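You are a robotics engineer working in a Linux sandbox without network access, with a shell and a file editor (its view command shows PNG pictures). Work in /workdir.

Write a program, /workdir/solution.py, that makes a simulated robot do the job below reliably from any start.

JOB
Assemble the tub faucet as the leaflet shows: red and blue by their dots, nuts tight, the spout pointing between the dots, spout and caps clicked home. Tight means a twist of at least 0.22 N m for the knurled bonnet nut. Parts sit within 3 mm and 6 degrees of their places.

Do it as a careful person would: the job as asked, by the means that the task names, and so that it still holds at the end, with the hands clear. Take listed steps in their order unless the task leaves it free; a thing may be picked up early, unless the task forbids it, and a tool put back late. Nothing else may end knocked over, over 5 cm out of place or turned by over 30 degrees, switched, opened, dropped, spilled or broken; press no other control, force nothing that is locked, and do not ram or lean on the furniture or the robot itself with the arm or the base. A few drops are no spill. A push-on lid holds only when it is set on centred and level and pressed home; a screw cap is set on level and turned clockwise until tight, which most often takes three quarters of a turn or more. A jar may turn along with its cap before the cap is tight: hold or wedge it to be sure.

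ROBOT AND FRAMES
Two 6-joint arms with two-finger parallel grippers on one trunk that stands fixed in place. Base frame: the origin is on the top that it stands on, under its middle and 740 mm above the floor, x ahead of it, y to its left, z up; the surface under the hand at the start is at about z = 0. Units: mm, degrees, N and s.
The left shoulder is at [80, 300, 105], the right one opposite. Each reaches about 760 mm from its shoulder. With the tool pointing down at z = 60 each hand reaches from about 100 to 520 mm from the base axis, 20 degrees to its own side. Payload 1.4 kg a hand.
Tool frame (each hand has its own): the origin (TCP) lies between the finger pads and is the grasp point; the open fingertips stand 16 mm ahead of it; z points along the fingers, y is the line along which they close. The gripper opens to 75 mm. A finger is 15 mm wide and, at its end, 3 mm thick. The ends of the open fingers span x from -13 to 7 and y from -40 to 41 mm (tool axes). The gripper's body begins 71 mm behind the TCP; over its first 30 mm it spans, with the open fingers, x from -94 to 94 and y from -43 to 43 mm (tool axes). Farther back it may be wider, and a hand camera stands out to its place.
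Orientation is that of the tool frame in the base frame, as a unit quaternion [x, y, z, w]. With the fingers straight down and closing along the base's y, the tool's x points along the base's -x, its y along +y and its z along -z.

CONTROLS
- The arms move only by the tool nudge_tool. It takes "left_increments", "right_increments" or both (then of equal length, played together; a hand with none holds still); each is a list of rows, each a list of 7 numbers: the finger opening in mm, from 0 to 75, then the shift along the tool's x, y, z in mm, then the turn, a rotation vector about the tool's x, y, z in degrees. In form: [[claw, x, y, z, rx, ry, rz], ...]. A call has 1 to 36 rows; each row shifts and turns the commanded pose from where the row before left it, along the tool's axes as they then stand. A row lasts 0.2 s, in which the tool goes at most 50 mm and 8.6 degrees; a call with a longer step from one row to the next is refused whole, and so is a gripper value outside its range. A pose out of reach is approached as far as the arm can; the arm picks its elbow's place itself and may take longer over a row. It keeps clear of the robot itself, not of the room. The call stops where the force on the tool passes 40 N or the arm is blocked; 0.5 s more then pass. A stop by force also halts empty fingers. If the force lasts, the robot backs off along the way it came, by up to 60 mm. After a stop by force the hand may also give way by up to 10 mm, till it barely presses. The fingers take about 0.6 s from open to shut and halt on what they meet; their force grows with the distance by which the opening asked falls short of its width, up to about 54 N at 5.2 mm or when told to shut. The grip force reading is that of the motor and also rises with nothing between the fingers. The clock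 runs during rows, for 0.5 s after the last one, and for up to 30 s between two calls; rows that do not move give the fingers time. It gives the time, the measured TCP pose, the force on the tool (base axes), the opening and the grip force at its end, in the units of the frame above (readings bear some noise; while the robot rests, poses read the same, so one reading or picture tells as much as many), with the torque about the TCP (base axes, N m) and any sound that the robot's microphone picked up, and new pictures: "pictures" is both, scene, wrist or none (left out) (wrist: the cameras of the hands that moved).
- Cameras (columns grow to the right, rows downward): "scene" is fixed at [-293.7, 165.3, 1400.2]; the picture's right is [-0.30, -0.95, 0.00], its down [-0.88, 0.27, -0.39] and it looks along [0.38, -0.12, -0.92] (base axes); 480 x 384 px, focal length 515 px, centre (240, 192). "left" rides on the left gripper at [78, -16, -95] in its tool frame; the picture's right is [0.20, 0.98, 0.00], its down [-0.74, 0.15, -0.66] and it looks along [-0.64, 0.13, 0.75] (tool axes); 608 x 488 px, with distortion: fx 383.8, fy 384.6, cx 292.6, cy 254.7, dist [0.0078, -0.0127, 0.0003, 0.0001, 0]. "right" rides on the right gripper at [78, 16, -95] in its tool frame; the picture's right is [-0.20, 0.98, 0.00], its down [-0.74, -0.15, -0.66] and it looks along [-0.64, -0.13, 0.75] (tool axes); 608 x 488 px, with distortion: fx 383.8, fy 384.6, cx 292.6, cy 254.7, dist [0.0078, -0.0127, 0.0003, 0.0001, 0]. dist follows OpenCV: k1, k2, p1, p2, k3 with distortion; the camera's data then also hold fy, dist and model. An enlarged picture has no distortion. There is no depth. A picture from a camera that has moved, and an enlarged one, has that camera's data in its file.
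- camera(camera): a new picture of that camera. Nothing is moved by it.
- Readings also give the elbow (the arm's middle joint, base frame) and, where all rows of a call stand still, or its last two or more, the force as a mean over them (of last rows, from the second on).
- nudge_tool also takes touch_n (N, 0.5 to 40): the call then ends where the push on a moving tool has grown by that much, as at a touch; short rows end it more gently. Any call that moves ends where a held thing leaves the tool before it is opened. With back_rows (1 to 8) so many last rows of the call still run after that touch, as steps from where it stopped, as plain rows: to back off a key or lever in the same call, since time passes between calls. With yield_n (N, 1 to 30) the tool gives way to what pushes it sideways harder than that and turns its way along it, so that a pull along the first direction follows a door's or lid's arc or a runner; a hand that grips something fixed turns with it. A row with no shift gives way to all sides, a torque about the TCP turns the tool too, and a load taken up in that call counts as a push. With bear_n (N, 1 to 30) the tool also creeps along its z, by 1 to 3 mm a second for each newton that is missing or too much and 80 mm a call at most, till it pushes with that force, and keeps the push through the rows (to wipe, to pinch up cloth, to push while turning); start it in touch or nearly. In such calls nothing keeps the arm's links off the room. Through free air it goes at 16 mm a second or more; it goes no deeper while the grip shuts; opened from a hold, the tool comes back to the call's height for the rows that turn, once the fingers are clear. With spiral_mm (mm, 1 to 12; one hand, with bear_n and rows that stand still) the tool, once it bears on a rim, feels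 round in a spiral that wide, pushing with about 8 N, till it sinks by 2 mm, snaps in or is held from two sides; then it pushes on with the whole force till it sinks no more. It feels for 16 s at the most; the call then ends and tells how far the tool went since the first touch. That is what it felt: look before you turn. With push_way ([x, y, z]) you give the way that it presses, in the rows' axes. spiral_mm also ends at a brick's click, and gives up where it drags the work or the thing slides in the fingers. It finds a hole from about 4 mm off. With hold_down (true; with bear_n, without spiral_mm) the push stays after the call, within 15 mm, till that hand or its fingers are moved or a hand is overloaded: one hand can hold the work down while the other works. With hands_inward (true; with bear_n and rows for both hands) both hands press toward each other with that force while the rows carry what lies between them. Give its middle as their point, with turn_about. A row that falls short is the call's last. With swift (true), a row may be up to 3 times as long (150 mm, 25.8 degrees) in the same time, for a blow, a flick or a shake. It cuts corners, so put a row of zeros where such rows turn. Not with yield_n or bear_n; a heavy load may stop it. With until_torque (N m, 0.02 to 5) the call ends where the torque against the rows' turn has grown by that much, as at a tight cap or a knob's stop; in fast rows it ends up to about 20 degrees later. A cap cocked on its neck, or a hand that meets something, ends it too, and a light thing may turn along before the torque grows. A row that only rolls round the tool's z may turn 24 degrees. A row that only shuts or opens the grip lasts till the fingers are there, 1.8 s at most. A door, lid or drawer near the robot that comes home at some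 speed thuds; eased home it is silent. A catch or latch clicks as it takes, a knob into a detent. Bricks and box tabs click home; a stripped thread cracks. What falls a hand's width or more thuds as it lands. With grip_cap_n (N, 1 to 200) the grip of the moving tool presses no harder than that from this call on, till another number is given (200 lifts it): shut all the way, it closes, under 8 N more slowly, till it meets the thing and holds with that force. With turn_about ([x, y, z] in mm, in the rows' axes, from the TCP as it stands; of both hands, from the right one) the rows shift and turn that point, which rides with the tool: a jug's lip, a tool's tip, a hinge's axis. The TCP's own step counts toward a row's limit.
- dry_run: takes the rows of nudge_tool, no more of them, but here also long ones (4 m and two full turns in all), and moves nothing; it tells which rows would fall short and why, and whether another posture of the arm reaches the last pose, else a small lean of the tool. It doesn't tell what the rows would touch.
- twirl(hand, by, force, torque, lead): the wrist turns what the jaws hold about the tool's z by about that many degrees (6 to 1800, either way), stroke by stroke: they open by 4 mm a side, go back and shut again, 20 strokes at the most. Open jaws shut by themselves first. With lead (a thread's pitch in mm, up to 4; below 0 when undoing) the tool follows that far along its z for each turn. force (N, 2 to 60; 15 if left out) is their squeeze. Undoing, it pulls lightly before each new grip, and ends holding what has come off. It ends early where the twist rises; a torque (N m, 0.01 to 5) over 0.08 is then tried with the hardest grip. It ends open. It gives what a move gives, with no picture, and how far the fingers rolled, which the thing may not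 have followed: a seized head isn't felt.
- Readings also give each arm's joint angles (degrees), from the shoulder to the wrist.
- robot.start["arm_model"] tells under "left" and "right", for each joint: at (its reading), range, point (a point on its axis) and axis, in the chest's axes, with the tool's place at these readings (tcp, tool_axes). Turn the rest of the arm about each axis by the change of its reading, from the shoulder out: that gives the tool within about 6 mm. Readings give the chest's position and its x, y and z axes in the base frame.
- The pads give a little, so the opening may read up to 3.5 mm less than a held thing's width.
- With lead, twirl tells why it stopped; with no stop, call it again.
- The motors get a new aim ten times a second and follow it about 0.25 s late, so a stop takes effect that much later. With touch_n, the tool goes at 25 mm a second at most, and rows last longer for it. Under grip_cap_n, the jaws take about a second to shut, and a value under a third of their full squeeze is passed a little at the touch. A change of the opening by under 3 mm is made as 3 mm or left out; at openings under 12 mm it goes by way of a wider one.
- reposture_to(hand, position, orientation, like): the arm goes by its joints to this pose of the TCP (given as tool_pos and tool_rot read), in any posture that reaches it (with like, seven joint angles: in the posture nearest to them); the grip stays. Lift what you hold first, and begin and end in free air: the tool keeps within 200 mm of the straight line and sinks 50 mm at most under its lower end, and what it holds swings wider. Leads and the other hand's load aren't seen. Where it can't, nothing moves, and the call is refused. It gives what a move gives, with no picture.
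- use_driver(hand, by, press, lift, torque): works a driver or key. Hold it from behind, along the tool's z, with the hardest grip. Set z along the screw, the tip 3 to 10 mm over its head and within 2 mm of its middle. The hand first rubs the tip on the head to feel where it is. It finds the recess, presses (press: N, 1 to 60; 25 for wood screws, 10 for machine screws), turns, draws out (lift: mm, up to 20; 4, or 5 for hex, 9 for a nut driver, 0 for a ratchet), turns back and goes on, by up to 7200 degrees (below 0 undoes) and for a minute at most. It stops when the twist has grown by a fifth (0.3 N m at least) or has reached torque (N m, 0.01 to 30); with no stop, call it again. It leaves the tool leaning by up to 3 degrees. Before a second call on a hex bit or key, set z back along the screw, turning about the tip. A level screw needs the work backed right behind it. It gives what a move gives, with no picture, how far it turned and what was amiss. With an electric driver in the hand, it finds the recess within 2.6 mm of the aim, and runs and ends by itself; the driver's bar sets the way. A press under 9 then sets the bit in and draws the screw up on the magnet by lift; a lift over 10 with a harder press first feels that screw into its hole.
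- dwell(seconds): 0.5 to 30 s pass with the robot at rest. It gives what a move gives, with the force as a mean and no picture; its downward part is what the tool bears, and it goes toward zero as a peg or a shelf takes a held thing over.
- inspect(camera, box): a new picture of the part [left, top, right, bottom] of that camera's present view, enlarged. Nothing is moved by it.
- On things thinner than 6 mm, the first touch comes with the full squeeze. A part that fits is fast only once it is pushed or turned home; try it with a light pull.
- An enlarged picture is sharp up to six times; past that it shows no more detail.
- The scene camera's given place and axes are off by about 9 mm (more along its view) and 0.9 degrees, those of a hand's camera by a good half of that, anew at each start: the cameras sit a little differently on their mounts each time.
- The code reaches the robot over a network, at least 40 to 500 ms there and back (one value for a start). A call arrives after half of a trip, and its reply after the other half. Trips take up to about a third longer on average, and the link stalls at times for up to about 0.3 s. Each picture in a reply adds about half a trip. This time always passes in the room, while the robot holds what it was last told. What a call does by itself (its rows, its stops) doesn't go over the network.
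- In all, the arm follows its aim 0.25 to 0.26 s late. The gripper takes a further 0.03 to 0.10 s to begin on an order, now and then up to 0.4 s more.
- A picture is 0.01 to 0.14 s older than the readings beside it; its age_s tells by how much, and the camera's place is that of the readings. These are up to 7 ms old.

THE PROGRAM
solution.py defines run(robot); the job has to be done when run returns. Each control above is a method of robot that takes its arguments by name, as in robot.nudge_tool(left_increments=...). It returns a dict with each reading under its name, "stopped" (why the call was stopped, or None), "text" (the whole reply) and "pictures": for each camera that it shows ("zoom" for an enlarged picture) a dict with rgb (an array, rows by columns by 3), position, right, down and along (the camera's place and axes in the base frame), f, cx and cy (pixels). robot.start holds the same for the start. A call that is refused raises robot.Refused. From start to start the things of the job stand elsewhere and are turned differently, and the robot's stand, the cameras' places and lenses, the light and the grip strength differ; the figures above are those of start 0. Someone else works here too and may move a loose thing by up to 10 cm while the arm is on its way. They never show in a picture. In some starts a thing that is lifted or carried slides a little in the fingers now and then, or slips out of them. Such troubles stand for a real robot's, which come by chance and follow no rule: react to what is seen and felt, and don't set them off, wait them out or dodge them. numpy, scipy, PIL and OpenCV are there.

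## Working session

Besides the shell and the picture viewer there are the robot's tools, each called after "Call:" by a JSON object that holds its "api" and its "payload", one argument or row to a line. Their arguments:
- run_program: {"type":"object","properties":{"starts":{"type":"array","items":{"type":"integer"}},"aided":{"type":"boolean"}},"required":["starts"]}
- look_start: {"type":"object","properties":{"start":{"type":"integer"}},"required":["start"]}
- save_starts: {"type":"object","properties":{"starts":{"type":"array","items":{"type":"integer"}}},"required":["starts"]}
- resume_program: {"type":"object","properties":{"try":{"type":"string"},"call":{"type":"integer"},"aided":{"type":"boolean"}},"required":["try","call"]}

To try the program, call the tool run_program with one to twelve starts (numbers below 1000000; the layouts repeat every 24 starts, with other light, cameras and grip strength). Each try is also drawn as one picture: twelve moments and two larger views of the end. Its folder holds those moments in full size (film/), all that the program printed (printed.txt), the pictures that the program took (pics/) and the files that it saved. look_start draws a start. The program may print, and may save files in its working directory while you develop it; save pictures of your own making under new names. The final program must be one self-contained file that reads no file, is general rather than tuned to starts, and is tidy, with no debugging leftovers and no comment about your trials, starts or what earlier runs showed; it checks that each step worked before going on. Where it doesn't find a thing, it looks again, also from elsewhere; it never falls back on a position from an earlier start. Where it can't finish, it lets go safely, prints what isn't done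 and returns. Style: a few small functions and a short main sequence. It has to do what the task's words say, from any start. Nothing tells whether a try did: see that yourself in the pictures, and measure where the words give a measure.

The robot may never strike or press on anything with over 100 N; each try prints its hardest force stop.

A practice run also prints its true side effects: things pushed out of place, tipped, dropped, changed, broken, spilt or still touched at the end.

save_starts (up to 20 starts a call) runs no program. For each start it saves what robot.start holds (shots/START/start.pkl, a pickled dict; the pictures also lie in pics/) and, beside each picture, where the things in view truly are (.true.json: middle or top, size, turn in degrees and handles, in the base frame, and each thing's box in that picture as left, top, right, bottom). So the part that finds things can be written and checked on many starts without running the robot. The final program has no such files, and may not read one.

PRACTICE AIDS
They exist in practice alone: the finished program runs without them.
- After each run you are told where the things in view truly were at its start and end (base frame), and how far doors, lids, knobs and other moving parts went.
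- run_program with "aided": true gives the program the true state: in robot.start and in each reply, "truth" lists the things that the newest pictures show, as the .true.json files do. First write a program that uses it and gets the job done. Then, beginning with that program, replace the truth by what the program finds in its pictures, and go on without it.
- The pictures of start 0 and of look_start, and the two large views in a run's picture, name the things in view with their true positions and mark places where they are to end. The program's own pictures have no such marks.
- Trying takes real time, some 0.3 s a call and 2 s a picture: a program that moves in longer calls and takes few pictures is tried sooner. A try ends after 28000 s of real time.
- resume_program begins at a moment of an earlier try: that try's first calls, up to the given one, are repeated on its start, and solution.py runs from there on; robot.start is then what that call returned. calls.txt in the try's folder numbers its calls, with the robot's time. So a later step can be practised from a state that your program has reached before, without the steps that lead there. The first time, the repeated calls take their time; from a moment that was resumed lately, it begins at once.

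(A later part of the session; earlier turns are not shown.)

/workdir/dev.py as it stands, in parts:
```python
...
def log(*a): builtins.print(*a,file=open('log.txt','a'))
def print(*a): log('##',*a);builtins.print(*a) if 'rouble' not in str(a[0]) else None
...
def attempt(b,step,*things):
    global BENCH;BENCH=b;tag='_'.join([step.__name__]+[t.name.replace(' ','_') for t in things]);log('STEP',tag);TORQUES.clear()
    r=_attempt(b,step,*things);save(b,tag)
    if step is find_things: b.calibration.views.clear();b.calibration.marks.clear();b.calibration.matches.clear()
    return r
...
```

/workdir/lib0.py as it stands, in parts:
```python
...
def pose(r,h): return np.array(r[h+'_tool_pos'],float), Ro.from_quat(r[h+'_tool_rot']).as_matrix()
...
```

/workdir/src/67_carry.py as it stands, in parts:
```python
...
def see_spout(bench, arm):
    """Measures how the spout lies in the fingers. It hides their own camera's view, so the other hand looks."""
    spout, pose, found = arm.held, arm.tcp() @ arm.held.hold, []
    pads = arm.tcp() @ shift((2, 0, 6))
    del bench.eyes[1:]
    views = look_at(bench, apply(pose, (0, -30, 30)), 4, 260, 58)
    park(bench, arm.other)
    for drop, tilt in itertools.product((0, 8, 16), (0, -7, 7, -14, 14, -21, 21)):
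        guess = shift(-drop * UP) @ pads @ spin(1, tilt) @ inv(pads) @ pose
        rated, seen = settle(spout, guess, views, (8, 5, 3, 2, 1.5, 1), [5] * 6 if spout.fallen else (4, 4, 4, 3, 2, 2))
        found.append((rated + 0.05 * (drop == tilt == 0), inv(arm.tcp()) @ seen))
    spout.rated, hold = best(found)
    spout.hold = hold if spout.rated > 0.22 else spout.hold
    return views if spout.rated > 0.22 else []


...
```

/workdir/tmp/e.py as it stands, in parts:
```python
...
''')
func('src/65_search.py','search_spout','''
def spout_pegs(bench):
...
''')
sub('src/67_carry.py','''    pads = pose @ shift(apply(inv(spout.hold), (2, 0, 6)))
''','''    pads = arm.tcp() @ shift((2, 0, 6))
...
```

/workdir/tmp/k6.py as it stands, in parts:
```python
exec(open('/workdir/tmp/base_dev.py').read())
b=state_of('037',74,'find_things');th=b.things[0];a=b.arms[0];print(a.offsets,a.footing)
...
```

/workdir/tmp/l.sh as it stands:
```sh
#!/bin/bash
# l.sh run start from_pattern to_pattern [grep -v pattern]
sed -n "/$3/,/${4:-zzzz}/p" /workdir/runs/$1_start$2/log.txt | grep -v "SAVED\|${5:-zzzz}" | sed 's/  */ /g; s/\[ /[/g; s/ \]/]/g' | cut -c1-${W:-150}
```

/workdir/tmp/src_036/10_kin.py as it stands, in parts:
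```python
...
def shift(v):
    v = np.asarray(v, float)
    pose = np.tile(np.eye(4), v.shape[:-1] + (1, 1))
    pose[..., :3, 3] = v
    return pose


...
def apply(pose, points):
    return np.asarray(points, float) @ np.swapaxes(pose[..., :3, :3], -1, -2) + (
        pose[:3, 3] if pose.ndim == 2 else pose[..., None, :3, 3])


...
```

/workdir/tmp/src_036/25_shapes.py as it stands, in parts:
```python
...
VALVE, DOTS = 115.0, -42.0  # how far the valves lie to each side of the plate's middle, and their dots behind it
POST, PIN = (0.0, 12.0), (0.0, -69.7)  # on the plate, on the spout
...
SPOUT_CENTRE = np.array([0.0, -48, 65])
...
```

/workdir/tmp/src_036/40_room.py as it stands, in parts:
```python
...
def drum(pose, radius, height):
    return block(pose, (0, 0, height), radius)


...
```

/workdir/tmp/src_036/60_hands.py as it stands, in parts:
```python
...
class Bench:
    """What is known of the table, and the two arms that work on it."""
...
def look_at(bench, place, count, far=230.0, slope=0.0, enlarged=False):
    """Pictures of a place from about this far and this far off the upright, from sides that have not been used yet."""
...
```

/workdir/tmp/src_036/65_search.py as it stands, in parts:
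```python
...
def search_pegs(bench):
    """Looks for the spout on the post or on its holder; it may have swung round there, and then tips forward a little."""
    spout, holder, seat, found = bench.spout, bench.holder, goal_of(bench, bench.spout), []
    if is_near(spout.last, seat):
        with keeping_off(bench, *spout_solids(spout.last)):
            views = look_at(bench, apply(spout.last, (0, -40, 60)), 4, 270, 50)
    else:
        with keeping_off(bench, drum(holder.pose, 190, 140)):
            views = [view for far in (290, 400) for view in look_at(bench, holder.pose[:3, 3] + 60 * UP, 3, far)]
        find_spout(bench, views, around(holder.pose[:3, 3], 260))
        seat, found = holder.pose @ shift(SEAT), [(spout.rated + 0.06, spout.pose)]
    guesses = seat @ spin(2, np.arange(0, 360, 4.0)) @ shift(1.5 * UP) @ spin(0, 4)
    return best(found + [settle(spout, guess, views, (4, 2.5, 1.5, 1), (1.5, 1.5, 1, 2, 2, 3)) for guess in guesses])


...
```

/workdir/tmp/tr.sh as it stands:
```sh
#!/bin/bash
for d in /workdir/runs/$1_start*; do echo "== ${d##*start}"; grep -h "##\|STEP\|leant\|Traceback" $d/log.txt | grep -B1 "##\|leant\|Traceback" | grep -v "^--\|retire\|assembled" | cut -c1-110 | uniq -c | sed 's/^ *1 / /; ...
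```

```bash
cd /workdir; cat src/45_plan.py
```

```text
# ---------------------------------------------------------------- choosing arm and grip

# For each loose part: its width in the fingers, the height at which it is held, and how far that lies from their tips.
HOLDS = {"cartridge": (8, 44, 6), "nut": (39, 13, 8), "cover": (50, 22, 8), "knob": (44, 19, 11), "cap": (17, 7.5, 4),
         "flange": (53, 6, 4), "button": (16, 8, 5), "spout": (37, 0, 11)}
LEANS = np.array([0, 8, 16, 24, 32, 42, 52, 60, 68, 76, 88, -10, -20, -32, -45, -58, -74, -88.0])
BENDS = np.array([12, 25, 40, 55, 70, 90, 105, 118, 130])
HEADINGS = spin(2, np.arange(0, 360, 12.0))
SPOTS = np.array(list(itertools.product(range(130, 520, 20), range(-440, 441, 20), [0.0])))


def gap_for(thing):
    return min(75.0, HOLDS[thing.kind][0] + 24.0)


def is_gripped(arm, thing):
    return 7 < arm.width < 46 if thing.kind == "spout" else abs(arm.width - HOLDS[thing.kind][0]) < 4.5


def rise_over(thing):
    """How far the hand rises with a part that it has taken."""
    return {"cartridge": 60.0, "spout": 38.0}.get(thing.kind, 50.0)


def pads_for(thing):
    """The place between the fingers at which a part is held."""
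    return shift((2, 0, 16 - HOLDS[thing.kind][2]))


def spout_grips(spout):
    """Grips across the width of the spout's arch and, for one that has fallen, across its thickness and its socket."""
    width, _, tips = HOLDS["spout"]
    places = [(shift(on_arch(bend)[:3, 3]) @ spin(2, 90), max(bend - 100, 0) ** 2 / 30) for bend in BENDS]
    places += [(place, 0) for place in (shift(24 * UP), *on_arch(BENDS[:5])) if spout.fallen]
    poses = np.array([place @ spin(2, side) @ spin(1, 180 - LEANS) @ shift((tips - 16) * UP) for place, _ in places for side in (0, 180)])
    costs = np.repeat([cost for _, cost in places], 2)[:, None] + (LEANS / (60 if spout.fallen else 20)) ** 2
    balls = hand_balls("left", width + 8)
    gaps = [distance(solid, apply(poses, balls[:, :3])) - balls[:, 3] for solid in spout_solids(np.eye(4))]
    free = np.min(gaps, (0, 3)) > 2.4
    return poses[free][:, None], costs[free]


def grips(thing):
    """The ways to hold a part as tool poses in its frame, and their costs; within a row only the heading differs."""
    if thing.kind == "spout":
        return spout_grips(thing)
    (_, height, tips), costs = HOLDS[thing.kind], (LEANS / 20) ** 2
    leaning = spin(1, 180 - LEANS) @ inv(pads_for(thing))
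    if thing.kind == "cartridge":
        rows = [(z, k) for z in (35, height, 58, 73) for k in range(len(LEANS)) if z in (height, 58) or abs(LEANS[k]) > 40]
        return np.array([HEADINGS @ shift(z * UP) @ leaning[k] for z, k in rows]), np.array([costs[k] + abs(z - height) / 10 for z, k in rows])
    lowest = 2 + tips * np.cos(np.radians(LEANS)) + 5 * np.sin(np.radians(abs(LEANS)))
    return HEADINGS @ (shift(np.maximum(height, lowest)[:, None] * UP) @ leaning)[:, None], costs * (1 + 3 * (lowest > height + 1.5))


def leverage(thing, poses):
    """What it costs to push a part home with these grips; the spout tips unless it is held by its sides and near its post."""
    if thing.kind != "spout":
        return 0.0
    ahead = -apply(poses, [(0, 0, 5)])[..., 0, 1]
    return np.where((ahead < 55) & (abs(poses[..., 0, 1]) > 0.7), (ahead / 14) ** 2, np.inf)


def upward(poses):
    return UP


def slanting(poses):
    return UP - poses[..., :3, 2] * [1, 1, 0]


def sideways(poses):
    return 0.25 * UP - unit(poses[..., :3, 2] * [1, 1, 0] + 1e-6 * UP)


def exit_for(thing, pose):
    """The rule for the direction in which the tool comes to a part at this pose and leaves it."""
    if thing.kind == "spout" and not is_tipped(pose) or underside(thing, pose) > 30:
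        return upward
    return sideways if thing.covered else slanting


def backed_off(poses, rise, way_out=upward):
    return shift(rise * way_out(poses)) @ poses


def effort(arm, poses, rise, opening, blocks, way_out=upward, leeway=0.0):
    """What it costs the arm to come down to each pose from this far above; infinite where it can't."""
    q = arm.joints_for(np.array([backed_off(poses.reshape(-1, 4, 4), up, way_out) for up in (0, 8, (8 + rise) / 2, rise)]))
    room, costs = slack(q).min(0), np.full(q.shape[1], np.inf)
    can = room > 0.5
    for barred in arm.barred:
        can &= abs((q - barred) * [1, 1, 1, 1, 1, 0.4]).max(-1).min(0) > 4
    if can.any():
        blocks = blocks + arm_blocks(arm.other, arm.other.q if arm.other.holds_spout() else arm.other.parked)
        gaps = clearance(arm, q[:, can].reshape(-1, 6), hand_balls(arm.hand, opening), blocks, 14.0).reshape(4, -1)
        gap, own = np.minimum(gaps[0] + 8, gaps[1:].min(0)), elbow_room(arm, q[:, can].reshape(-1, 6), opening).reshape(4, -1).min(0)
        strain = np.maximum(45 - q[:, can, 2].min(0), 0) ** 2 / 50 + np.maximum(q[0, can, 2] - 130, 0) / 4 + (q[0, can, 5] / 110) ** 2
        squeeze = np.maximum(10 - gap, 0) ** 2 / 3 + np.maximum(8 - room[can], 0) ** 2 / 8 + np.maximum(22 - own, 0) ** 2 / 16
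        costs[can] = np.where((gaps[0] + leeway > 0.3) & (gap + leeway > 1.5) & (own > -8), strain + squeeze, np.inf)
    return costs.reshape(poses.shape[:-2])


def rests(bench, thing, goal):
    """Where a part can be set down and taken anew: bare places for a round one, its post at any heading for the spout."""
    blocks = bench.blocks(thing)
    if thing.kind == "spout":
        poses, points = goal @ HEADINGS, thing.shape[thing.shape[:, 2] > 45, :3][::20]
        return poses[np.min([distance(solid, apply(poses, points)) for solid in blocks], (0, 2)) > 12]
    gap = np.min([distance(solid, SPOTS + z * UP) for solid in bench.blocks() for z in (5, 60)], 0)
    inland = ndimage.binary_erosion(bench.table, iterations=20)[tuple(((SPOTS[:, :2] - TABLE[0, 0]) // CELL).astype(int).T)]
    reaches = np.array([norm(SPOTS - base, axis=1) for base in BASE.values()])
    chosen = []
    for far, count in ((reaches.max(0) - 420, 6), (abs(reaches[0] - 290), 8), (abs(reaches[1] - 290), 10)):
        for k in np.argsort(np.maximum(far, 0) + 3 * np.maximum(85 - gap, 0)):
            if gap[k] > 45 and inland[k] and len(chosen) < count and all(norm(SPOTS[k] - spot) > 50 for spot in chosen):
                chosen.append(SPOTS[k])
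    return shift(np.reshape(chosen, (-1, 3)))


def tilted_rests(bench, thing, spots):
    """Poses and costs for a held part that can't be stood upright: so that it falls onto its foot, or on its side for a better grip."""
    headings, (x, y) = np.arange(0, 360, 15.0), inv(thing.hold)[:2, 1]
    places = apply(resting(thing, spots[:, None], headings, 90), [HOLDS[thing.kind][1] * UP])
    next_grips = shift(places) @ spin(2, headings)[:, None] @ spin(1, 212) @ spin(2, [0, 180]) @ inv(pads_for(thing))
    onward = np.min([effort(arm, next_grips, rise_over(thing), gap_for(thing), bench.blocks(), slanting) for arm in bench.arms], (0, 3))
    costs = {tilt: np.full(onward.shape, tilt ** 2 / 60) for tilt in (8, 16, 24, 32)}
    costs.update({tilt: 20 + np.minimum(onward, 15) + (tilt - 90) ** 2 / 60 for tilt in (82, 90, 98, 106, 114)})
    poses = np.array([resting(thing, spots[:, None], headings, tilt) for tilt in costs]).reshape(-1, 1, 4, 4)
    return (poses @ spin(2, np.degrees(np.arctan2(x, y)) + np.array([0, 180]))).reshape(-1, 4, 4), np.repeat(list(costs.values()), 2)


def choices(bench, thing, goal, rise):
    """The ways to bring a part to a goal, cheapest first: their cost, the arm, its grip, and a rest on the way or None."""
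    (poses, costs), others = grips(thing), bench.blocks(thing)

    def efforts(pose, lift, loaded=True):
        blocks, way_out = others if loaded else bench.blocks(), exit_for(thing, pose)
        return np.array([effort(arm, pose @ poses, lift, gap_for(thing), blocks, way_out) for arm in bench.arms])

    taking = efforts(thing.pose, rise_over(thing), False) + costs[:, None]
    if thing.kind == "spout" and not thing.fallen:
        taking[np.isinf(efforts(upright(thing.pose), rise_over(thing)))] = np.inf
    last = efforts(goal, rise).min(2) + leverage(thing, poses[:, 0])
    after, via = last, np.full(last.shape, None)
    if (taking.min(2) + last).min() > 12:
        for rest in rests(bench, thing, goal):
            there = efforts(rest, rise_over(thing)).min(2)
            relayed = there + (there + costs + last).min() + 7
            for cell in zip(*np.nonzero(relayed < after)):
                via[cell] = rest
            after = np.minimum(after, relayed)
    total = taking + after[..., None]
    cells = zip(*np.unravel_index(np.argsort(total, None)[:np.isfinite(total).sum()], total.shape))
    return [(total[hand, row, k], bench.arms[hand], poses[row, k], via[hand, row]) for hand, row, k in cells]


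def odd_choices(bench, arm, thing, count=4000):
    """Grips for a part that has tipped over or is awkward to get at, found by varying the best ones at random."""
    dice, pads, height = np.random.default_rng(0), pads_for(thing), HOLDS[thing.kind][1]
    ways, spread = grips(thing)[0].reshape(-1, 4, 4), np.array([[6], [3], [0]])
    if is_tipped(thing.pose):
        places = HEADINGS @ shift(np.outer((0.75, 1, 1.3, 1.65)[:4 if thing.kind == "cartridge" else 2], height * UP))[:, None]
        ways = (places[:, :, None] @ spin(1, np.arange(0, 360, 10)) @ inv(pads)).reshape(-1, 4, 4)
        spread = np.array([[6], [10], [20 * (thing.kind == "cartridge")]])
    ways = ways[(thing.pose @ ways)[:, 2, 2] < -0.4]
    for leeway, share in ((12, 1.0), (6, 0.6), (2, 0.3), (0, 0.15)):
        heading, lean, skew = dice.normal(size=(3, count)) * spread * share
        ways = spin(2, heading) @ dice.choice(ways, count) @ pads @ spin(1, lean) @ spin(2, skew) @ inv(pads)
        poses, off_axis = thing.pose @ ways, np.degrees(np.arccos(np.clip(-ways[:, 2, 2], -1, 1)))
        costs = effort(arm, poses, rise_over(thing), gap_for(thing), bench.blocks(), exit_for(thing, thing.pose), leeway)
        costs += 10 + 16 * (1 + poses[:, 2, 2]) + np.maximum(off_axis - 50, 0) / 2
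        costs += np.where(abs(ways[:, 2, 1]) < 0.65, 12 * ways[:, 2, 1] ** 2, np.inf)
        kept = np.argsort(costs)[:min(100, np.isfinite(costs).sum())]
        ways = ways[kept]
        if not len(ways):
            break
    return [(cost, arm, way, None) for cost, way in zip(costs[kept], ways)]
```

```bash
cd /workdir; cp -r src tmp/src_ctx10; python3 - <<'E'
import sys;sys.path.insert(0,'/workdir/tmp');from ed import *
sub('src/65_search.py',"""            views = look_at(bench, apply(spout.last, (0, -40, 60)), 4, 270, 50)
""","""            views = [view for slope in (50, 0) for view in look_at(bench, apply(spout.last, SPOUT_CENTRE), 3, 290, slope)]
""")
sub('src/67_carry.py',"""    views = look_at(bench, apply(pose, (0, -30, 30)), 4, 260, 58)
""","""    views = look_at(bench, apply(pose, (0, -30, 30)), 4, 260, 58) + look_at(bench, apply(pose, (0, -115, 85)), 3, 230)
""")
E
cat > exp_spout.py <<'E'
def _run(robot):
    b=Bench(robot);attempt(b,find_things)
    b.fixed+=[drum(b.plate.pose@shift((x,0,0)),25,137) for x in(-VALVE,VALVE)]
    ok=attempt(b,put_on,b.parts[-3]) and attempt(b,put_on,b.spout)
    if ok: log('HOME');look_at(b,apply(b.spout.pose,(*PIN,100)),3,260)
    ok=ok and attempt(b,put_on,b.parts[-1]);attempt(b,retire);print('ok',ok)
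E
python3 build.py dev.py exp_spout.py
```

```text
2327 lines
```

Call:
{"api": "run_program", "payload": {
  "starts": [104,0,1,4,20,23,71,76,6,21],
  "aided": true
}}

```text
start 104: the program ran to its end; ended at 780 s after 306 calls; force stops 0; side effects: none; picture: runs/039_start104/film.png
truly, at the start (base frame, mm): faucet deck plate middle [291.0, 324.0, 43.0], turned 38.0 degrees; valve cartridge middle [776.0, 401.0, 41.0], turned -63.0 degrees; valve cover middle [573.0, 220.0, 21.0], turned 163.0 degrees; crystal knob middle [276.0, -193.0, 18.0], turned 84.0 degrees; valve cartridge middle [545.0, 146.0, 41.0], turned 79.0 degrees; valve cover middle [390.0, 126.0, 21.0], turned 3.0 degrees; crystal knob middle [117.0, 133.0, 18.0], turned 151.0 degrees; spout flange middle [364.0, -46.0, 6.0], turned -172.0 degrees; knurled bonnet nut middle [199.0, 35.0, 11.0], turned -151.0 degrees; index cap middle [194.0, -78.0, 7.0], turned -150.0 degrees; knurled bonnet nut middle [181.0, -137.0, 11.0], turned -138.0 degrees; index cap middle [246.0, -98.0, 7.0], turned 98.0 degrees; arched spout middle [645.0, 482.0, 80.0], turned -140.0 degrees; diverter button middle [613.0, 300.0, 9.0], turned -30.0 degrees; spout holder middle [645.0, 482.0, 44.0], turned -140.0 degrees; leaflet middle [693.0, -12.0, 133.0], turned -135.0 degrees
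truly, at the end (base frame, mm): faucet deck plate middle [291.0, 324.0, 43.0], turned 38.0 degrees; valve cartridge middle [776.0, 401.0, 41.0], turned -63.0 degrees; valve cover middle [573.0, 220.0, 21.0], turned 163.0 degrees; crystal knob middle [276.0, -193.0, 18.0], turned 84.0 degrees; valve cartridge middle [545.0, 146.0, 41.0], turned 79.0 degrees; valve cover middle [390.0, 126.0, 21.0], turned 3.0 degrees; crystal knob middle [117.0, 133.0, 18.0], turned 151.0 degrees; spout flange middle [283.0, 334.0, 52.0], turned -159.0 degrees; knurled bonnet nut middle [199.0, 35.0, 11.0], turned -151.0 degrees; index cap middle [194.0, -78.0, 7.0], turned -150.0 degrees; knurled bonnet nut middle [181.0, -137.0, 11.0], turned -138.0 degrees; index cap middle [246.0, -98.0, 7.0], turned 98.0 degrees; arched spout middle [319.0, 289.0, 118.0], turned 38.0 degrees; diverter button middle [327.0, 279.0, 178.0], turned -27.0 degrees
ok True

start 0: the program ran to its end; ended at 889 s after 296 calls; force stops 0; side effects: none; picture: runs/039_start0/film.png
truly, at the start (base frame, mm): faucet deck plate middle [257.0, 2.0, 43.0], turned 2.0 degrees; valve cartridge middle [159.0, 250.0, 41.0], turned -99.0 degrees; valve cover middle [493.0, -266.0, 21.0], turned -47.0 degrees; crystal knob middle [188.0, 118.0, 18.0], turned -105.0 degrees; valve cartridge middle [109.0, 396.0, 41.0], turned -115.0 degrees; valve cover middle [182.0, -271.0, 21.0], turned -51.0 degrees; crystal knob middle [148.0, -399.0, 18.0], turned 170.0 degrees; spout flange middle [319.0, -392.0, 6.0], turned 33.0 degrees; knurled bonnet nut middle [254.0, -97.0, 11.0], turned -15.0 degrees; index cap middle [302.0, -273.0, 7.0], turned -76.0 degrees; knurled bonnet nut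 middle [414.0, -236.0, 11.0], turned -105.0 degrees; index cap middle [342.0, -148.0, 7.0], turned -90.0 degrees; arched spout middle [410.0, 451.0, 80.0], turned -96.0 degrees; diverter button middle [241.0, 425.0, 9.0], turned -63.0 degrees; spout holder middle [410.0, 451.0, 44.0], turned -96.0 degrees; leaflet middle [619.0, 69.0, 133.0], turned -98.0 degrees
truly, at the end (base frame, mm): faucet deck plate middle [257.0, 2.0, 43.0], turned 1.0 degrees; valve cartridge middle [159.0, 250.0, 41.0], turned -99.0 degrees; valve cover middle [493.0, -266.0, 21.0], turned -47.0 degrees; crystal knob middle [188.0, 118.0, 18.0], turned -105.0 degrees; valve cartridge middle [109.0, 396.0, 41.0], turned -115.0 degrees; valve cover middle [182.0, -271.0, 21.0], turned -51.0 degrees; crystal knob middle [148.0, -399.0, 18.0], turned 170.0 degrees; spout flange middle [256.0, 14.0, 52.0], turned 107.0 degrees; knurled bonnet nut middle [254.0, -97.0, 11.0], turned -15.0 degrees; index cap middle [302.0, -273.0, 7.0], turned -76.0 degrees; knurled bonnet nut middle [414.0, -236.0, 11.0], turned -105.0 degrees; arched spout middle [258.0, -43.0, 118.0], turned 2.0 degrees; diverter button middle [259.0, -56.0, 178.0], turned -64.0 degrees; spout holder middle [410.0, 451.0, 44.0], turned -96.0 degrees
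a look is left out: the right arm finds no free way
ok True

start 1: the program ran to its end; ended at 544 s after 188 calls; force stops 0; side effects: none; picture: runs/039_start1/film.png
truly, at the start (base frame, mm): faucet deck plate middle [318.0, 7.0, 43.0], turned 96.0 degrees; valve cartridge middle [198.0, 317.0, 41.0], turned 42.0 degrees; valve cover middle [377.0, -305.0, 21.0], turned -115.0 degrees; crystal knob middle [112.0, 76.0, 18.0], turned 156.0 degrees; valve cartridge middle [206.0, 115.0, 41.0], turned 163.0 degrees; valve cover middle [524.0, -319.0, 21.0], turned -161.0 degrees; spout flange middle [487.0, -216.0, 6.0], turned -18.0 degrees; knurled bonnet nut middle [193.0, -122.0, 11.0], turned -114.0 degrees; index cap middle [190.0, -253.0, 7.0], turned -106.0 degrees; knurled bonnet nut middle [326.0, -396.0, 11.0], turned -103.0 degrees; index cap middle [186.0, -188.0, 7.0], turned -12.0 degrees; arched spout middle [377.0, 407.0, 80.0], turned -71.0 degrees; diverter button middle [350.0, 239.0, 9.0], turned -103.0 degrees; spout holder middle [377.0, 407.0, 44.0], turned -71.0 degrees; leaflet middle [555.0, 54.0, 133.0], turned -94.0 degrees
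truly, at the end (base frame, mm): faucet deck plate middle [318.0, 7.0, 43.0], turned 96.0 degrees; valve cartridge middle [198.0, 317.0, 41.0], turned 42.0 degrees; valve cover middle [377.0, -305.0, 21.0], turned -115.0 degrees; valve cartridge middle [206.0, 115.0, 41.0], turned 163.0 degrees; valve cover middle [524.0, -319.0, 21.0], turned -161.0 degrees; crystal knob middle [163.0, -472.0, 18.0], turned 116.0 degrees; spout flange middle [305.0, 6.0, 52.0], turned -151.0 degrees; knurled bonnet nut middle [326.0, -396.0, 11.0], turned -103.0 degrees; arched spout middle [363.0, 11.0, 118.0], turned 95.0 degrees; diverter button middle [376.0, 13.0, 178.0], turned -104.0 degrees; spout holder middle [377.0, 407.0, 44.0], turned -71.0 degrees
ok True

start 4: the program ran to its end; ended at 326 s after 145 calls; force stops 0; side effects: tf spout is still touched; picture: runs/039_start4/film.png
truly, at the start (base frame, mm): faucet deck plate middle [355.0, 11.0, 43.0], turned 92.0 degrees; valve cartridge middle [214.0, 220.0, 41.0], turned 88.0 degrees; valve cover middle [173.0, -40.0, 21.0], turned 137.0 degrees; crystal knob middle [44.0, -127.0, 18.0], turned -15.0 degrees; valve cartridge middle [361.0, 242.0, 41.0], turned -175.0 degrees; valve cover middle [581.0, -285.0, 21.0], turned -172.0 degrees; crystal knob middle [160.0, 124.0, 18.0], turned 101.0 degrees; spout flange middle [287.0, -382.0, 6.0], turned -101.0 degrees; index cap middle [261.0, -290.0, 7.0], turned -23.0 degrees; knurled bonnet nut middle [425.0, -237.0, 11.0], turned -92.0 degrees; index cap middle [355.0, -254.0, 7.0], turned 62.0 degrees; arched spout middle [353.0, 415.0, 80.0], turned -70.0 degrees; diverter button middle [210.0, 307.0, 9.0], turned 96.0 degrees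; spout holder middle [354.0, 415.0, 44.0], turned -70.0 degrees; leaflet middle [617.0, 103.0, 133.0], turned -86.0 degrees
truly, at the end (base frame, mm): faucet deck plate middle [355.0, 11.0, 43.0], turned 92.0 degrees; valve cartridge middle [214.0, 220.0, 41.0], turned 88.0 degrees; valve cover middle [173.0, -40.0, 21.0], turned 137.0 degrees; crystal knob middle [44.0, -127.0, 18.0], turned -15.0 degrees; valve cartridge middle [361.0, 242.0, 41.0], turned -175.0 degrees; valve cover middle [581.0, -285.0, 21.0], turned -172.0 degrees; spout flange middle [342.0, 11.0, 52.0], turned -69.0 degrees; knurled bonnet nut middle [250.0, -129.0, 11.0], turned -142.0 degrees; index cap middle [261.0, -290.0, 7.0], turned -23.0 degrees; knurled bonnet nut middle [425.0, -237.0, 11.0], turned -92.0 degrees; index cap middle [355.0, -254.0, 7.0], turned 62.0 degrees; arched spout middle [369.0, 421.0, 119.0], turned -69.0 degrees; diverter button middle [210.0, 307.0, 9.0], turned 96.0 degrees; spout holder middle [354.0, 415.0, 44.0], turned -70.0 degrees; leaflet middle [617.0, 103.0, 133.0], turned -86.0 degrees
ok False

start 20: the program ran to its end; ended at 598 s after 196 calls; force stops 0; side effects: none; picture: runs/039_start20/film.png
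truly, at the start (base frame, mm): faucet deck plate middle [336.0, -165.0, 43.0], turned -96.0 degrees; valve cartridge middle [372.0, 258.0, 41.0], turned -165.0 degrees; valve cover middle [476.0, -359.0, 21.0], turned 126.0 degrees; crystal knob middle [317.0, -577.0, 18.0], turned -86.0 degrees; valve cartridge middle [103.0, -141.0, 41.0], turned 10.0 degrees; valve cover middle [606.0, -512.0, 21.0], turned 14.0 degrees; crystal knob middle [350.0, -697.0, 18.0], turned 48.0 degrees; spout flange middle [345.0, -425.0, 6.0], turned 156.0 degrees; knurled bonnet nut middle [180.0, -334.0, 11.0], turned -107.0 degrees; index cap middle [143.0, -607.0, 7.0], turned -111.0 degrees; knurled bonnet nut middle [389.0, -568.0, 11.0], turned 176.0 degrees; arched spout middle [372.0, 130.0, 80.0], turned -90.0 degrees; diverter button middle [224.0, -196.0, 9.0], turned -19.0 degrees; spout holder middle [373.0, 130.0, 44.0], turned -90.0 degrees
truly, at the end (base frame, mm): faucet deck plate middle [336.0, -165.0, 43.0], turned -96.0 degrees; valve cartridge middle [372.0, 258.0, 41.0], turned -165.0 degrees; valve cover middle [476.0, -359.0, 21.0], turned 126.0 degrees; crystal knob middle [317.0, -577.0, 18.0], turned -86.0 degrees; valve cartridge middle [103.0, -141.0, 41.0], turned 10.0 degrees; valve cover middle [606.0, -512.0, 21.0], turned 14.0 degrees; crystal knob middle [350.0, -697.0, 18.0], turned 48.0 degrees; spout flange middle [347.0, -166.0, 52.0], turned -155.0 degrees; knurled bonnet nut middle [180.0, -334.0, 11.0], turned -107.0 degrees; index cap middle [143.0, -607.0, 7.0], turned -111.0 degrees; knurled bonnet nut middle [389.0, -568.0, 11.0], turned 176.0 degrees; arched spout middle [291.0, -159.0, 118.0], turned -97.0 degrees; diverter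 button middle [279.0, -158.0, 178.0], turned 113.0 degrees; spout holder middle [372.0, 129.0, 44.0], turned -90.0 degrees
ok True

start 23: the program ran to its end; ended at 796 s after 282 calls; force stops 0; side effects: none; picture: runs/039_start23/film.png
truly, at the start (base frame, mm): faucet deck plate middle [445.0, 191.0, 43.0], turned -135.0 degrees; valve cartridge middle [535.0, 495.0, 41.0], turned -28.0 degrees; valve cover middle [557.0, 135.0, 21.0], turned -62.0 degrees; crystal knob middle [440.0, -10.0, 18.0], turned -147.0 degrees; valve cartridge middle [519.0, 416.0, 41.0], turned -81.0 degrees; valve cover middle [429.0, -117.0, 21.0], turned 174.0 degrees; crystal knob middle [126.0, 135.0, 18.0], turned -46.0 degrees; spout flange middle [332.0, 344.0, 6.0], turned -43.0 degrees; knurled bonnet nut middle [292.0, 4.0, 11.0], turned -125.0 degrees; index cap middle [102.0, 22.0, 7.0], turned -151.0 degrees; knurled bonnet nut middle [197.0, 6.0, 11.0], turned -162.0 degrees; index cap middle [320.0, -122.0, 7.0], turned 95.0 degrees; arched spout middle [738.0, 377.0, 80.0], turned -132.0 degrees; diverter button middle [307.0, 435.0, 9.0], turned 29.0 degrees; leaflet middle [710.0, 21.0, 133.0], turned -133.0 degrees
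truly, at the end (base frame, mm): faucet deck plate middle [446.0, 191.0, 43.0], turned -135.0 degrees; valve cartridge middle [535.0, 495.0, 41.0], turned -28.0 degrees; valve cover middle [557.0, 135.0, 21.0], turned -62.0 degrees; crystal knob middle [440.0, -10.0, 18.0], turned -147.0 degrees; valve cartridge middle [519.0, 416.0, 41.0], turned -81.0 degrees; valve cover middle [429.0, -117.0, 21.0], turned 174.0 degrees; crystal knob middle [126.0, 135.0, 18.0], turned -46.0 degrees; spout flange middle [453.0, 182.0, 52.0], turned -70.0 degrees; knurled bonnet nut middle [292.0, 4.0, 11.0], turned -125.0 degrees; index cap middle [102.0, 22.0, 7.0], turned -151.0 degrees; knurled bonnet nut middle [197.0, 6.0, 11.0], turned -162.0 degrees; index cap middle [320.0, -122.0, 7.0], turned 95.0 degrees; arched spout middle [413.0, 223.0, 118.0], turned -134.0 degrees; diverter button middle [404.0, 231.0, 178.0], turned -9.0 degrees
ok True

start 71: the program ran to its end; ended at 1400 s after 592 calls; force stops 0; side effects: none; picture: runs/039_start71/film.png
truly, at the start (base frame, mm): faucet deck plate middle [445.0, 191.0, 43.0], turned -135.0 degrees; valve cartridge middle [535.0, 495.0, 41.0], turned -28.0 degrees; valve cover middle [557.0, 135.0, 21.0], turned -62.0 degrees; crystal knob middle [440.0, -10.0, 18.0], turned -147.0 degrees; valve cartridge middle [519.0, 416.0, 41.0], turned -81.0 degrees; valve cover middle [429.0, -117.0, 21.0], turned 174.0 degrees; crystal knob middle [126.0, 135.0, 18.0], turned -46.0 degrees; spout flange middle [332.0, 344.0, 6.0], turned -43.0 degrees; knurled bonnet nut middle [292.0, 4.0, 11.0], turned -125.0 degrees; index cap middle [102.0, 22.0, 7.0], turned -151.0 degrees; knurled bonnet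 nut middle [197.0, 6.0, 11.0], turned -162.0 degrees; index cap middle [320.0, -122.0, 7.0], turned 95.0 degrees; arched spout middle [738.0, 377.0, 80.0], turned -132.0 degrees; diverter button middle [307.0, 435.0, 9.0], turned 29.0 degrees; leaflet middle [710.0, 21.0, 133.0], turned -133.0 degrees
truly, at the end (base frame, mm): faucet deck plate middle [429.0, 198.0, 43.0], turned -127.0 degrees; valve cartridge middle [535.0, 495.0, 41.0], turned -28.0 degrees; valve cover middle [557.0, 135.0, 21.0], turned -62.0 degrees; crystal knob middle [440.0, -10.0, 18.0], turned -147.0 degrees; valve cartridge middle [519.0, 416.0, 41.0], turned -81.0 degrees; valve cover middle [429.0, -117.0, 21.0], turned 174.0 degrees; crystal knob middle [126.0, 135.0, 18.0], turned -46.0 degrees; spout flange middle [439.0, 191.0, 52.0], turned -62.0 degrees; knurled bonnet nut middle [292.0, 4.0, 11.0], turned -125.0 degrees; index cap middle [102.0, 22.0, 7.0], turned -151.0 degrees; knurled bonnet nut middle [197.0, 6.0, 11.0], turned -162.0 degrees; index cap middle [320.0, -122.0, 7.0], turned 95.0 degrees; arched spout middle [428.0, 272.0, 51.0], turned -152.0 degrees; diverter button middle [189.0, -99.0, 9.0], turned -88.0 degrees
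ok False

start 76: the program ran to its end; ended at 1136 s after 361 calls; force stops 0; side effects: none; picture: runs/039_start76/film.png
truly, at the start (base frame, mm): faucet deck plate middle [355.0, 11.0, 43.0], turned 92.0 degrees; valve cartridge middle [214.0, 220.0, 41.0], turned 88.0 degrees; valve cover middle [173.0, -40.0, 21.0], turned 137.0 degrees; crystal knob middle [44.0, -127.0, 18.0], turned -15.0 degrees; valve cartridge middle [361.0, 242.0, 41.0], turned -175.0 degrees; valve cover middle [581.0, -285.0, 21.0], turned -172.0 degrees; crystal knob middle [160.0, 124.0, 18.0], turned 101.0 degrees; spout flange middle [287.0, -382.0, 6.0], turned -101.0 degrees; index cap middle [261.0, -290.0, 7.0], turned -23.0 degrees; knurled bonnet nut middle [425.0, -237.0, 11.0], turned -92.0 degrees; index cap middle [355.0, -254.0, 7.0], turned 62.0 degrees; arched spout middle [353.0, 415.0, 80.0], turned -70.0 degrees; diverter button middle [210.0, 307.0, 9.0], turned 96.0 degrees; spout holder middle [354.0, 415.0, 44.0], turned -70.0 degrees; leaflet middle [617.0, 103.0, 133.0], turned -86.0 degrees
truly, at the end (base frame, mm): faucet deck plate middle [354.0, 11.0, 43.0], turned 92.0 degrees; valve cartridge middle [214.0, 220.0, 41.0], turned 88.0 degrees; valve cover middle [173.0, -40.0, 21.0], turned 137.0 degrees; valve cartridge middle [361.0, 242.0, 41.0], turned -175.0 degrees; valve cover middle [581.0, -285.0, 21.0], turned -172.0 degrees; crystal knob middle [160.0, 124.0, 18.0], turned 101.0 degrees; spout flange middle [342.0, 10.0, 52.0], turned -71.0 degrees; knurled bonnet nut middle [250.0, -129.0, 11.0], turned -142.0 degrees; knurled bonnet nut middle [425.0, -237.0, 11.0], turned -92.0 degrees; arched spout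 middle [400.0, 13.0, 118.0], turned 93.0 degrees; diverter button middle [412.0, 14.0, 178.0], turned 69.0 degrees; spout holder middle [354.0, 415.0, 44.0], turned -70.0 degrees
ok True

start 6: the program ran to its end; ended at 869 s after 282 calls; force stops 0; side effects: none; picture: runs/039_start6/film.png
truly, at the start (base frame, mm): faucet deck plate middle [412.0, 269.0, 43.0], turned 90.0 degrees; valve cartridge middle [245.0, 428.0, 41.0], turned 161.0 degrees; valve cover middle [531.0, 32.0, 21.0], turned 59.0 degrees; crystal knob middle [464.0, -219.0, 18.0], turned -31.0 degrees; valve cartridge middle [463.0, 594.0, 41.0], turned 86.0 degrees; valve cover middle [431.0, -29.0, 21.0], turned 137.0 degrees; crystal knob middle [88.0, 92.0, 18.0], turned 125.0 degrees; spout flange middle [228.0, -207.0, 6.0], turned -75.0 degrees; knurled bonnet nut middle [262.0, 148.0, 11.0], turned -106.0 degrees; index cap middle [210.0, -60.0, 7.0], turned -121.0 degrees; knurled bonnet nut middle [305.0, -42.0, 11.0], turned -111.0 degrees; index cap middle [357.0, 47.0, 7.0], turned -95.0 degrees; arched spout middle [311.0, 590.0, 80.0], turned -64.0 degrees; leaflet middle [613.0, 332.0, 133.0], turned -82.0 degrees; spout holder middle [311.0, 591.0, 44.0], turned -64.0 degrees
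truly, at the end (base frame, mm): faucet deck plate middle [412.0, 269.0, 43.0], turned 90.0 degrees; valve cover middle [531.0, 32.0, 21.0], turned 59.0 degrees; crystal knob middle [464.0, -219.0, 18.0], turned -31.0 degrees; valve cartridge middle [463.0, 594.0, 41.0], turned 86.0 degrees; valve cover middle [431.0, -29.0, 21.0], turned 137.0 degrees; crystal knob middle [88.0, 92.0, 18.0], turned 125.0 degrees; spout flange middle [400.0, 269.0, 52.0], turned -9.0 degrees; knurled bonnet nut middle [262.0, 148.0, 11.0], turned -106.0 degrees; index cap middle [210.0, -60.0, 7.0], turned -121.0 degrees; knurled bonnet nut middle [305.0, -42.0, 11.0], turned -111.0 degrees; index cap middle [357.0, 47.0, 7.0], turned -95.0 degrees; arched spout middle [458.0, 269.0, 118.0], turned 90.0 degrees; diverter button middle [470.0, 269.0, 178.0], turned 51.0 degrees; spout holder middle [311.0, 591.0, 44.0], turned -64.0 degrees; leaflet middle [613.0, 332.0, 133.0], turned -82.0 degrees
ok True

start 21: the program ran to its end; ended at 1221 s after 373 calls; force stops 0; side effects: none; picture: runs/039_start21/film.png
truly, at the start (base frame, mm): faucet deck plate middle [293.0, 101.0, 43.0], turned 53.0 degrees; valve cartridge middle [191.0, 354.0, 41.0], turned -168.0 degrees; valve cover middle [526.0, -157.0, 21.0], turned -38.0 degrees; crystal knob middle [213.0, -201.0, 18.0], turned 125.0 degrees; valve cartridge middle [195.0, 400.0, 41.0], turned -60.0 degrees; valve cover middle [549.0, -299.0, 21.0], turned 119.0 degrees; crystal knob middle [431.0, -345.0, 18.0], turned 55.0 degrees; spout flange middle [408.0, -189.0, 6.0], turned -104.0 degrees; knurled bonnet nut middle [320.0, -185.0, 11.0], turned -31.0 degrees; knurled bonnet nut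 middle [206.0, -322.0, 11.0], turned -69.0 degrees; index cap middle [458.0, -110.0, 7.0], turned -92.0 degrees; arched spout middle [386.0, 466.0, 80.0], turned -100.0 degrees; diverter button middle [470.0, 216.0, 9.0], turned 166.0 degrees; spout holder middle [387.0, 466.0, 44.0], turned -100.0 degrees; leaflet middle [627.0, 208.0, 133.0], turned -93.0 degrees
truly, at the end (base frame, mm): faucet deck plate middle [293.0, 101.0, 43.0], turned 53.0 degrees; valve cartridge middle [191.0, 354.0, 41.0], turned -168.0 degrees; valve cover middle [526.0, -157.0, 21.0], turned -38.0 degrees; crystal knob middle [213.0, -201.0, 18.0], turned 125.0 degrees; valve cartridge middle [195.0, 400.0, 41.0], turned -60.0 degrees; valve cover middle [549.0, -299.0, 21.0], turned 119.0 degrees; crystal knob middle [431.0, -345.0, 18.0], turned 55.0 degrees; spout flange middle [283.0, 108.0, 52.0], turned 141.0 degrees; knurled bonnet nut middle [320.0, -185.0, 11.0], turned -31.0 degrees; knurled bonnet nut middle [206.0, -322.0, 11.0], turned -69.0 degrees; index cap middle [458.0, -110.0, 7.0], turned -92.0 degrees; arched spout middle [329.0, 74.0, 118.0], turned 53.0 degrees; diverter button middle [339.0, 66.0, 178.0], turned 99.0 degrees; spout holder middle [387.0, 466.0, 44.0], turned -100.0 degrees
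ok True
```

```bash
cd /workdir; rm -rf runs/039_start*/pics; tmp/tr.sh 039; W=190 tmp/l.sh 039 4 "STEP put_on_spout" "zzz" "bear" | head -40
```

```text
== 0
 STEP put_on_spout
 ## a look is left out: the right arm finds no free way
 ## ok True
== 1
 ## ok True
== 104
 ## ok True
== 20
 ## ok True
== 21
 ## ok True
== 23
 ## ok True
== 4
 STEP put_on_spout
     14  there is no place to set the spout down
 ## ok False
== 6
 ## ok True
== 71
 STEP put_on_button
  the peg for the button is not seen
      6  the button does not go home
 ## ok False
== 76
 STEP put_on_button
      2  the button is no longer where it was
 ## ok True
STEP put_on_spout
 plan spout left lean 0.0 at [407.4 434.4 20.9] relay (array([343.3, 11.]), 12.0)
 [84] settle 0.36 moved [-3.8 -1.3 0.2] -0.2 err [-3.5 -1.3 1.] yaw -70.2 -70.0
 lifted [350.8 414.6 117.9] -69.6 0.5 w 33.5 ([356.0, 416.0, 116.0], [56.0, 177.0], 0, -70.0) ([354.0, 415.0, 44.0], [0.0, 87.0], 0, -70.0)
## trouble: there is no place to set the spout down
## trouble: there is no place to set the spout down
## trouble: there is no place to set the spout down
 [112] looked at [355.3 11.4 46.1] ['r369', 'r374', 'r369']
## trouble: there is no place to set the spout down
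## trouble: there is no place to set the spout down
## trouble: there is no place to set the spout down
## trouble: there is no place to set the spout down
STEP retire
## trouble: there is no place to set the spout down
## trouble: there is no place to set the spout down
## trouble: there is no place to set the spout down
 [137] looked at [355.3 11.4 46.1] ['r371', 'r374', 'r371']
## trouble: there is no place to set the spout down
## trouble: there is no place to set the spout down
## trouble: there is no place to set the spout down
## trouble: there is no place to set the spout down
## ok False
```

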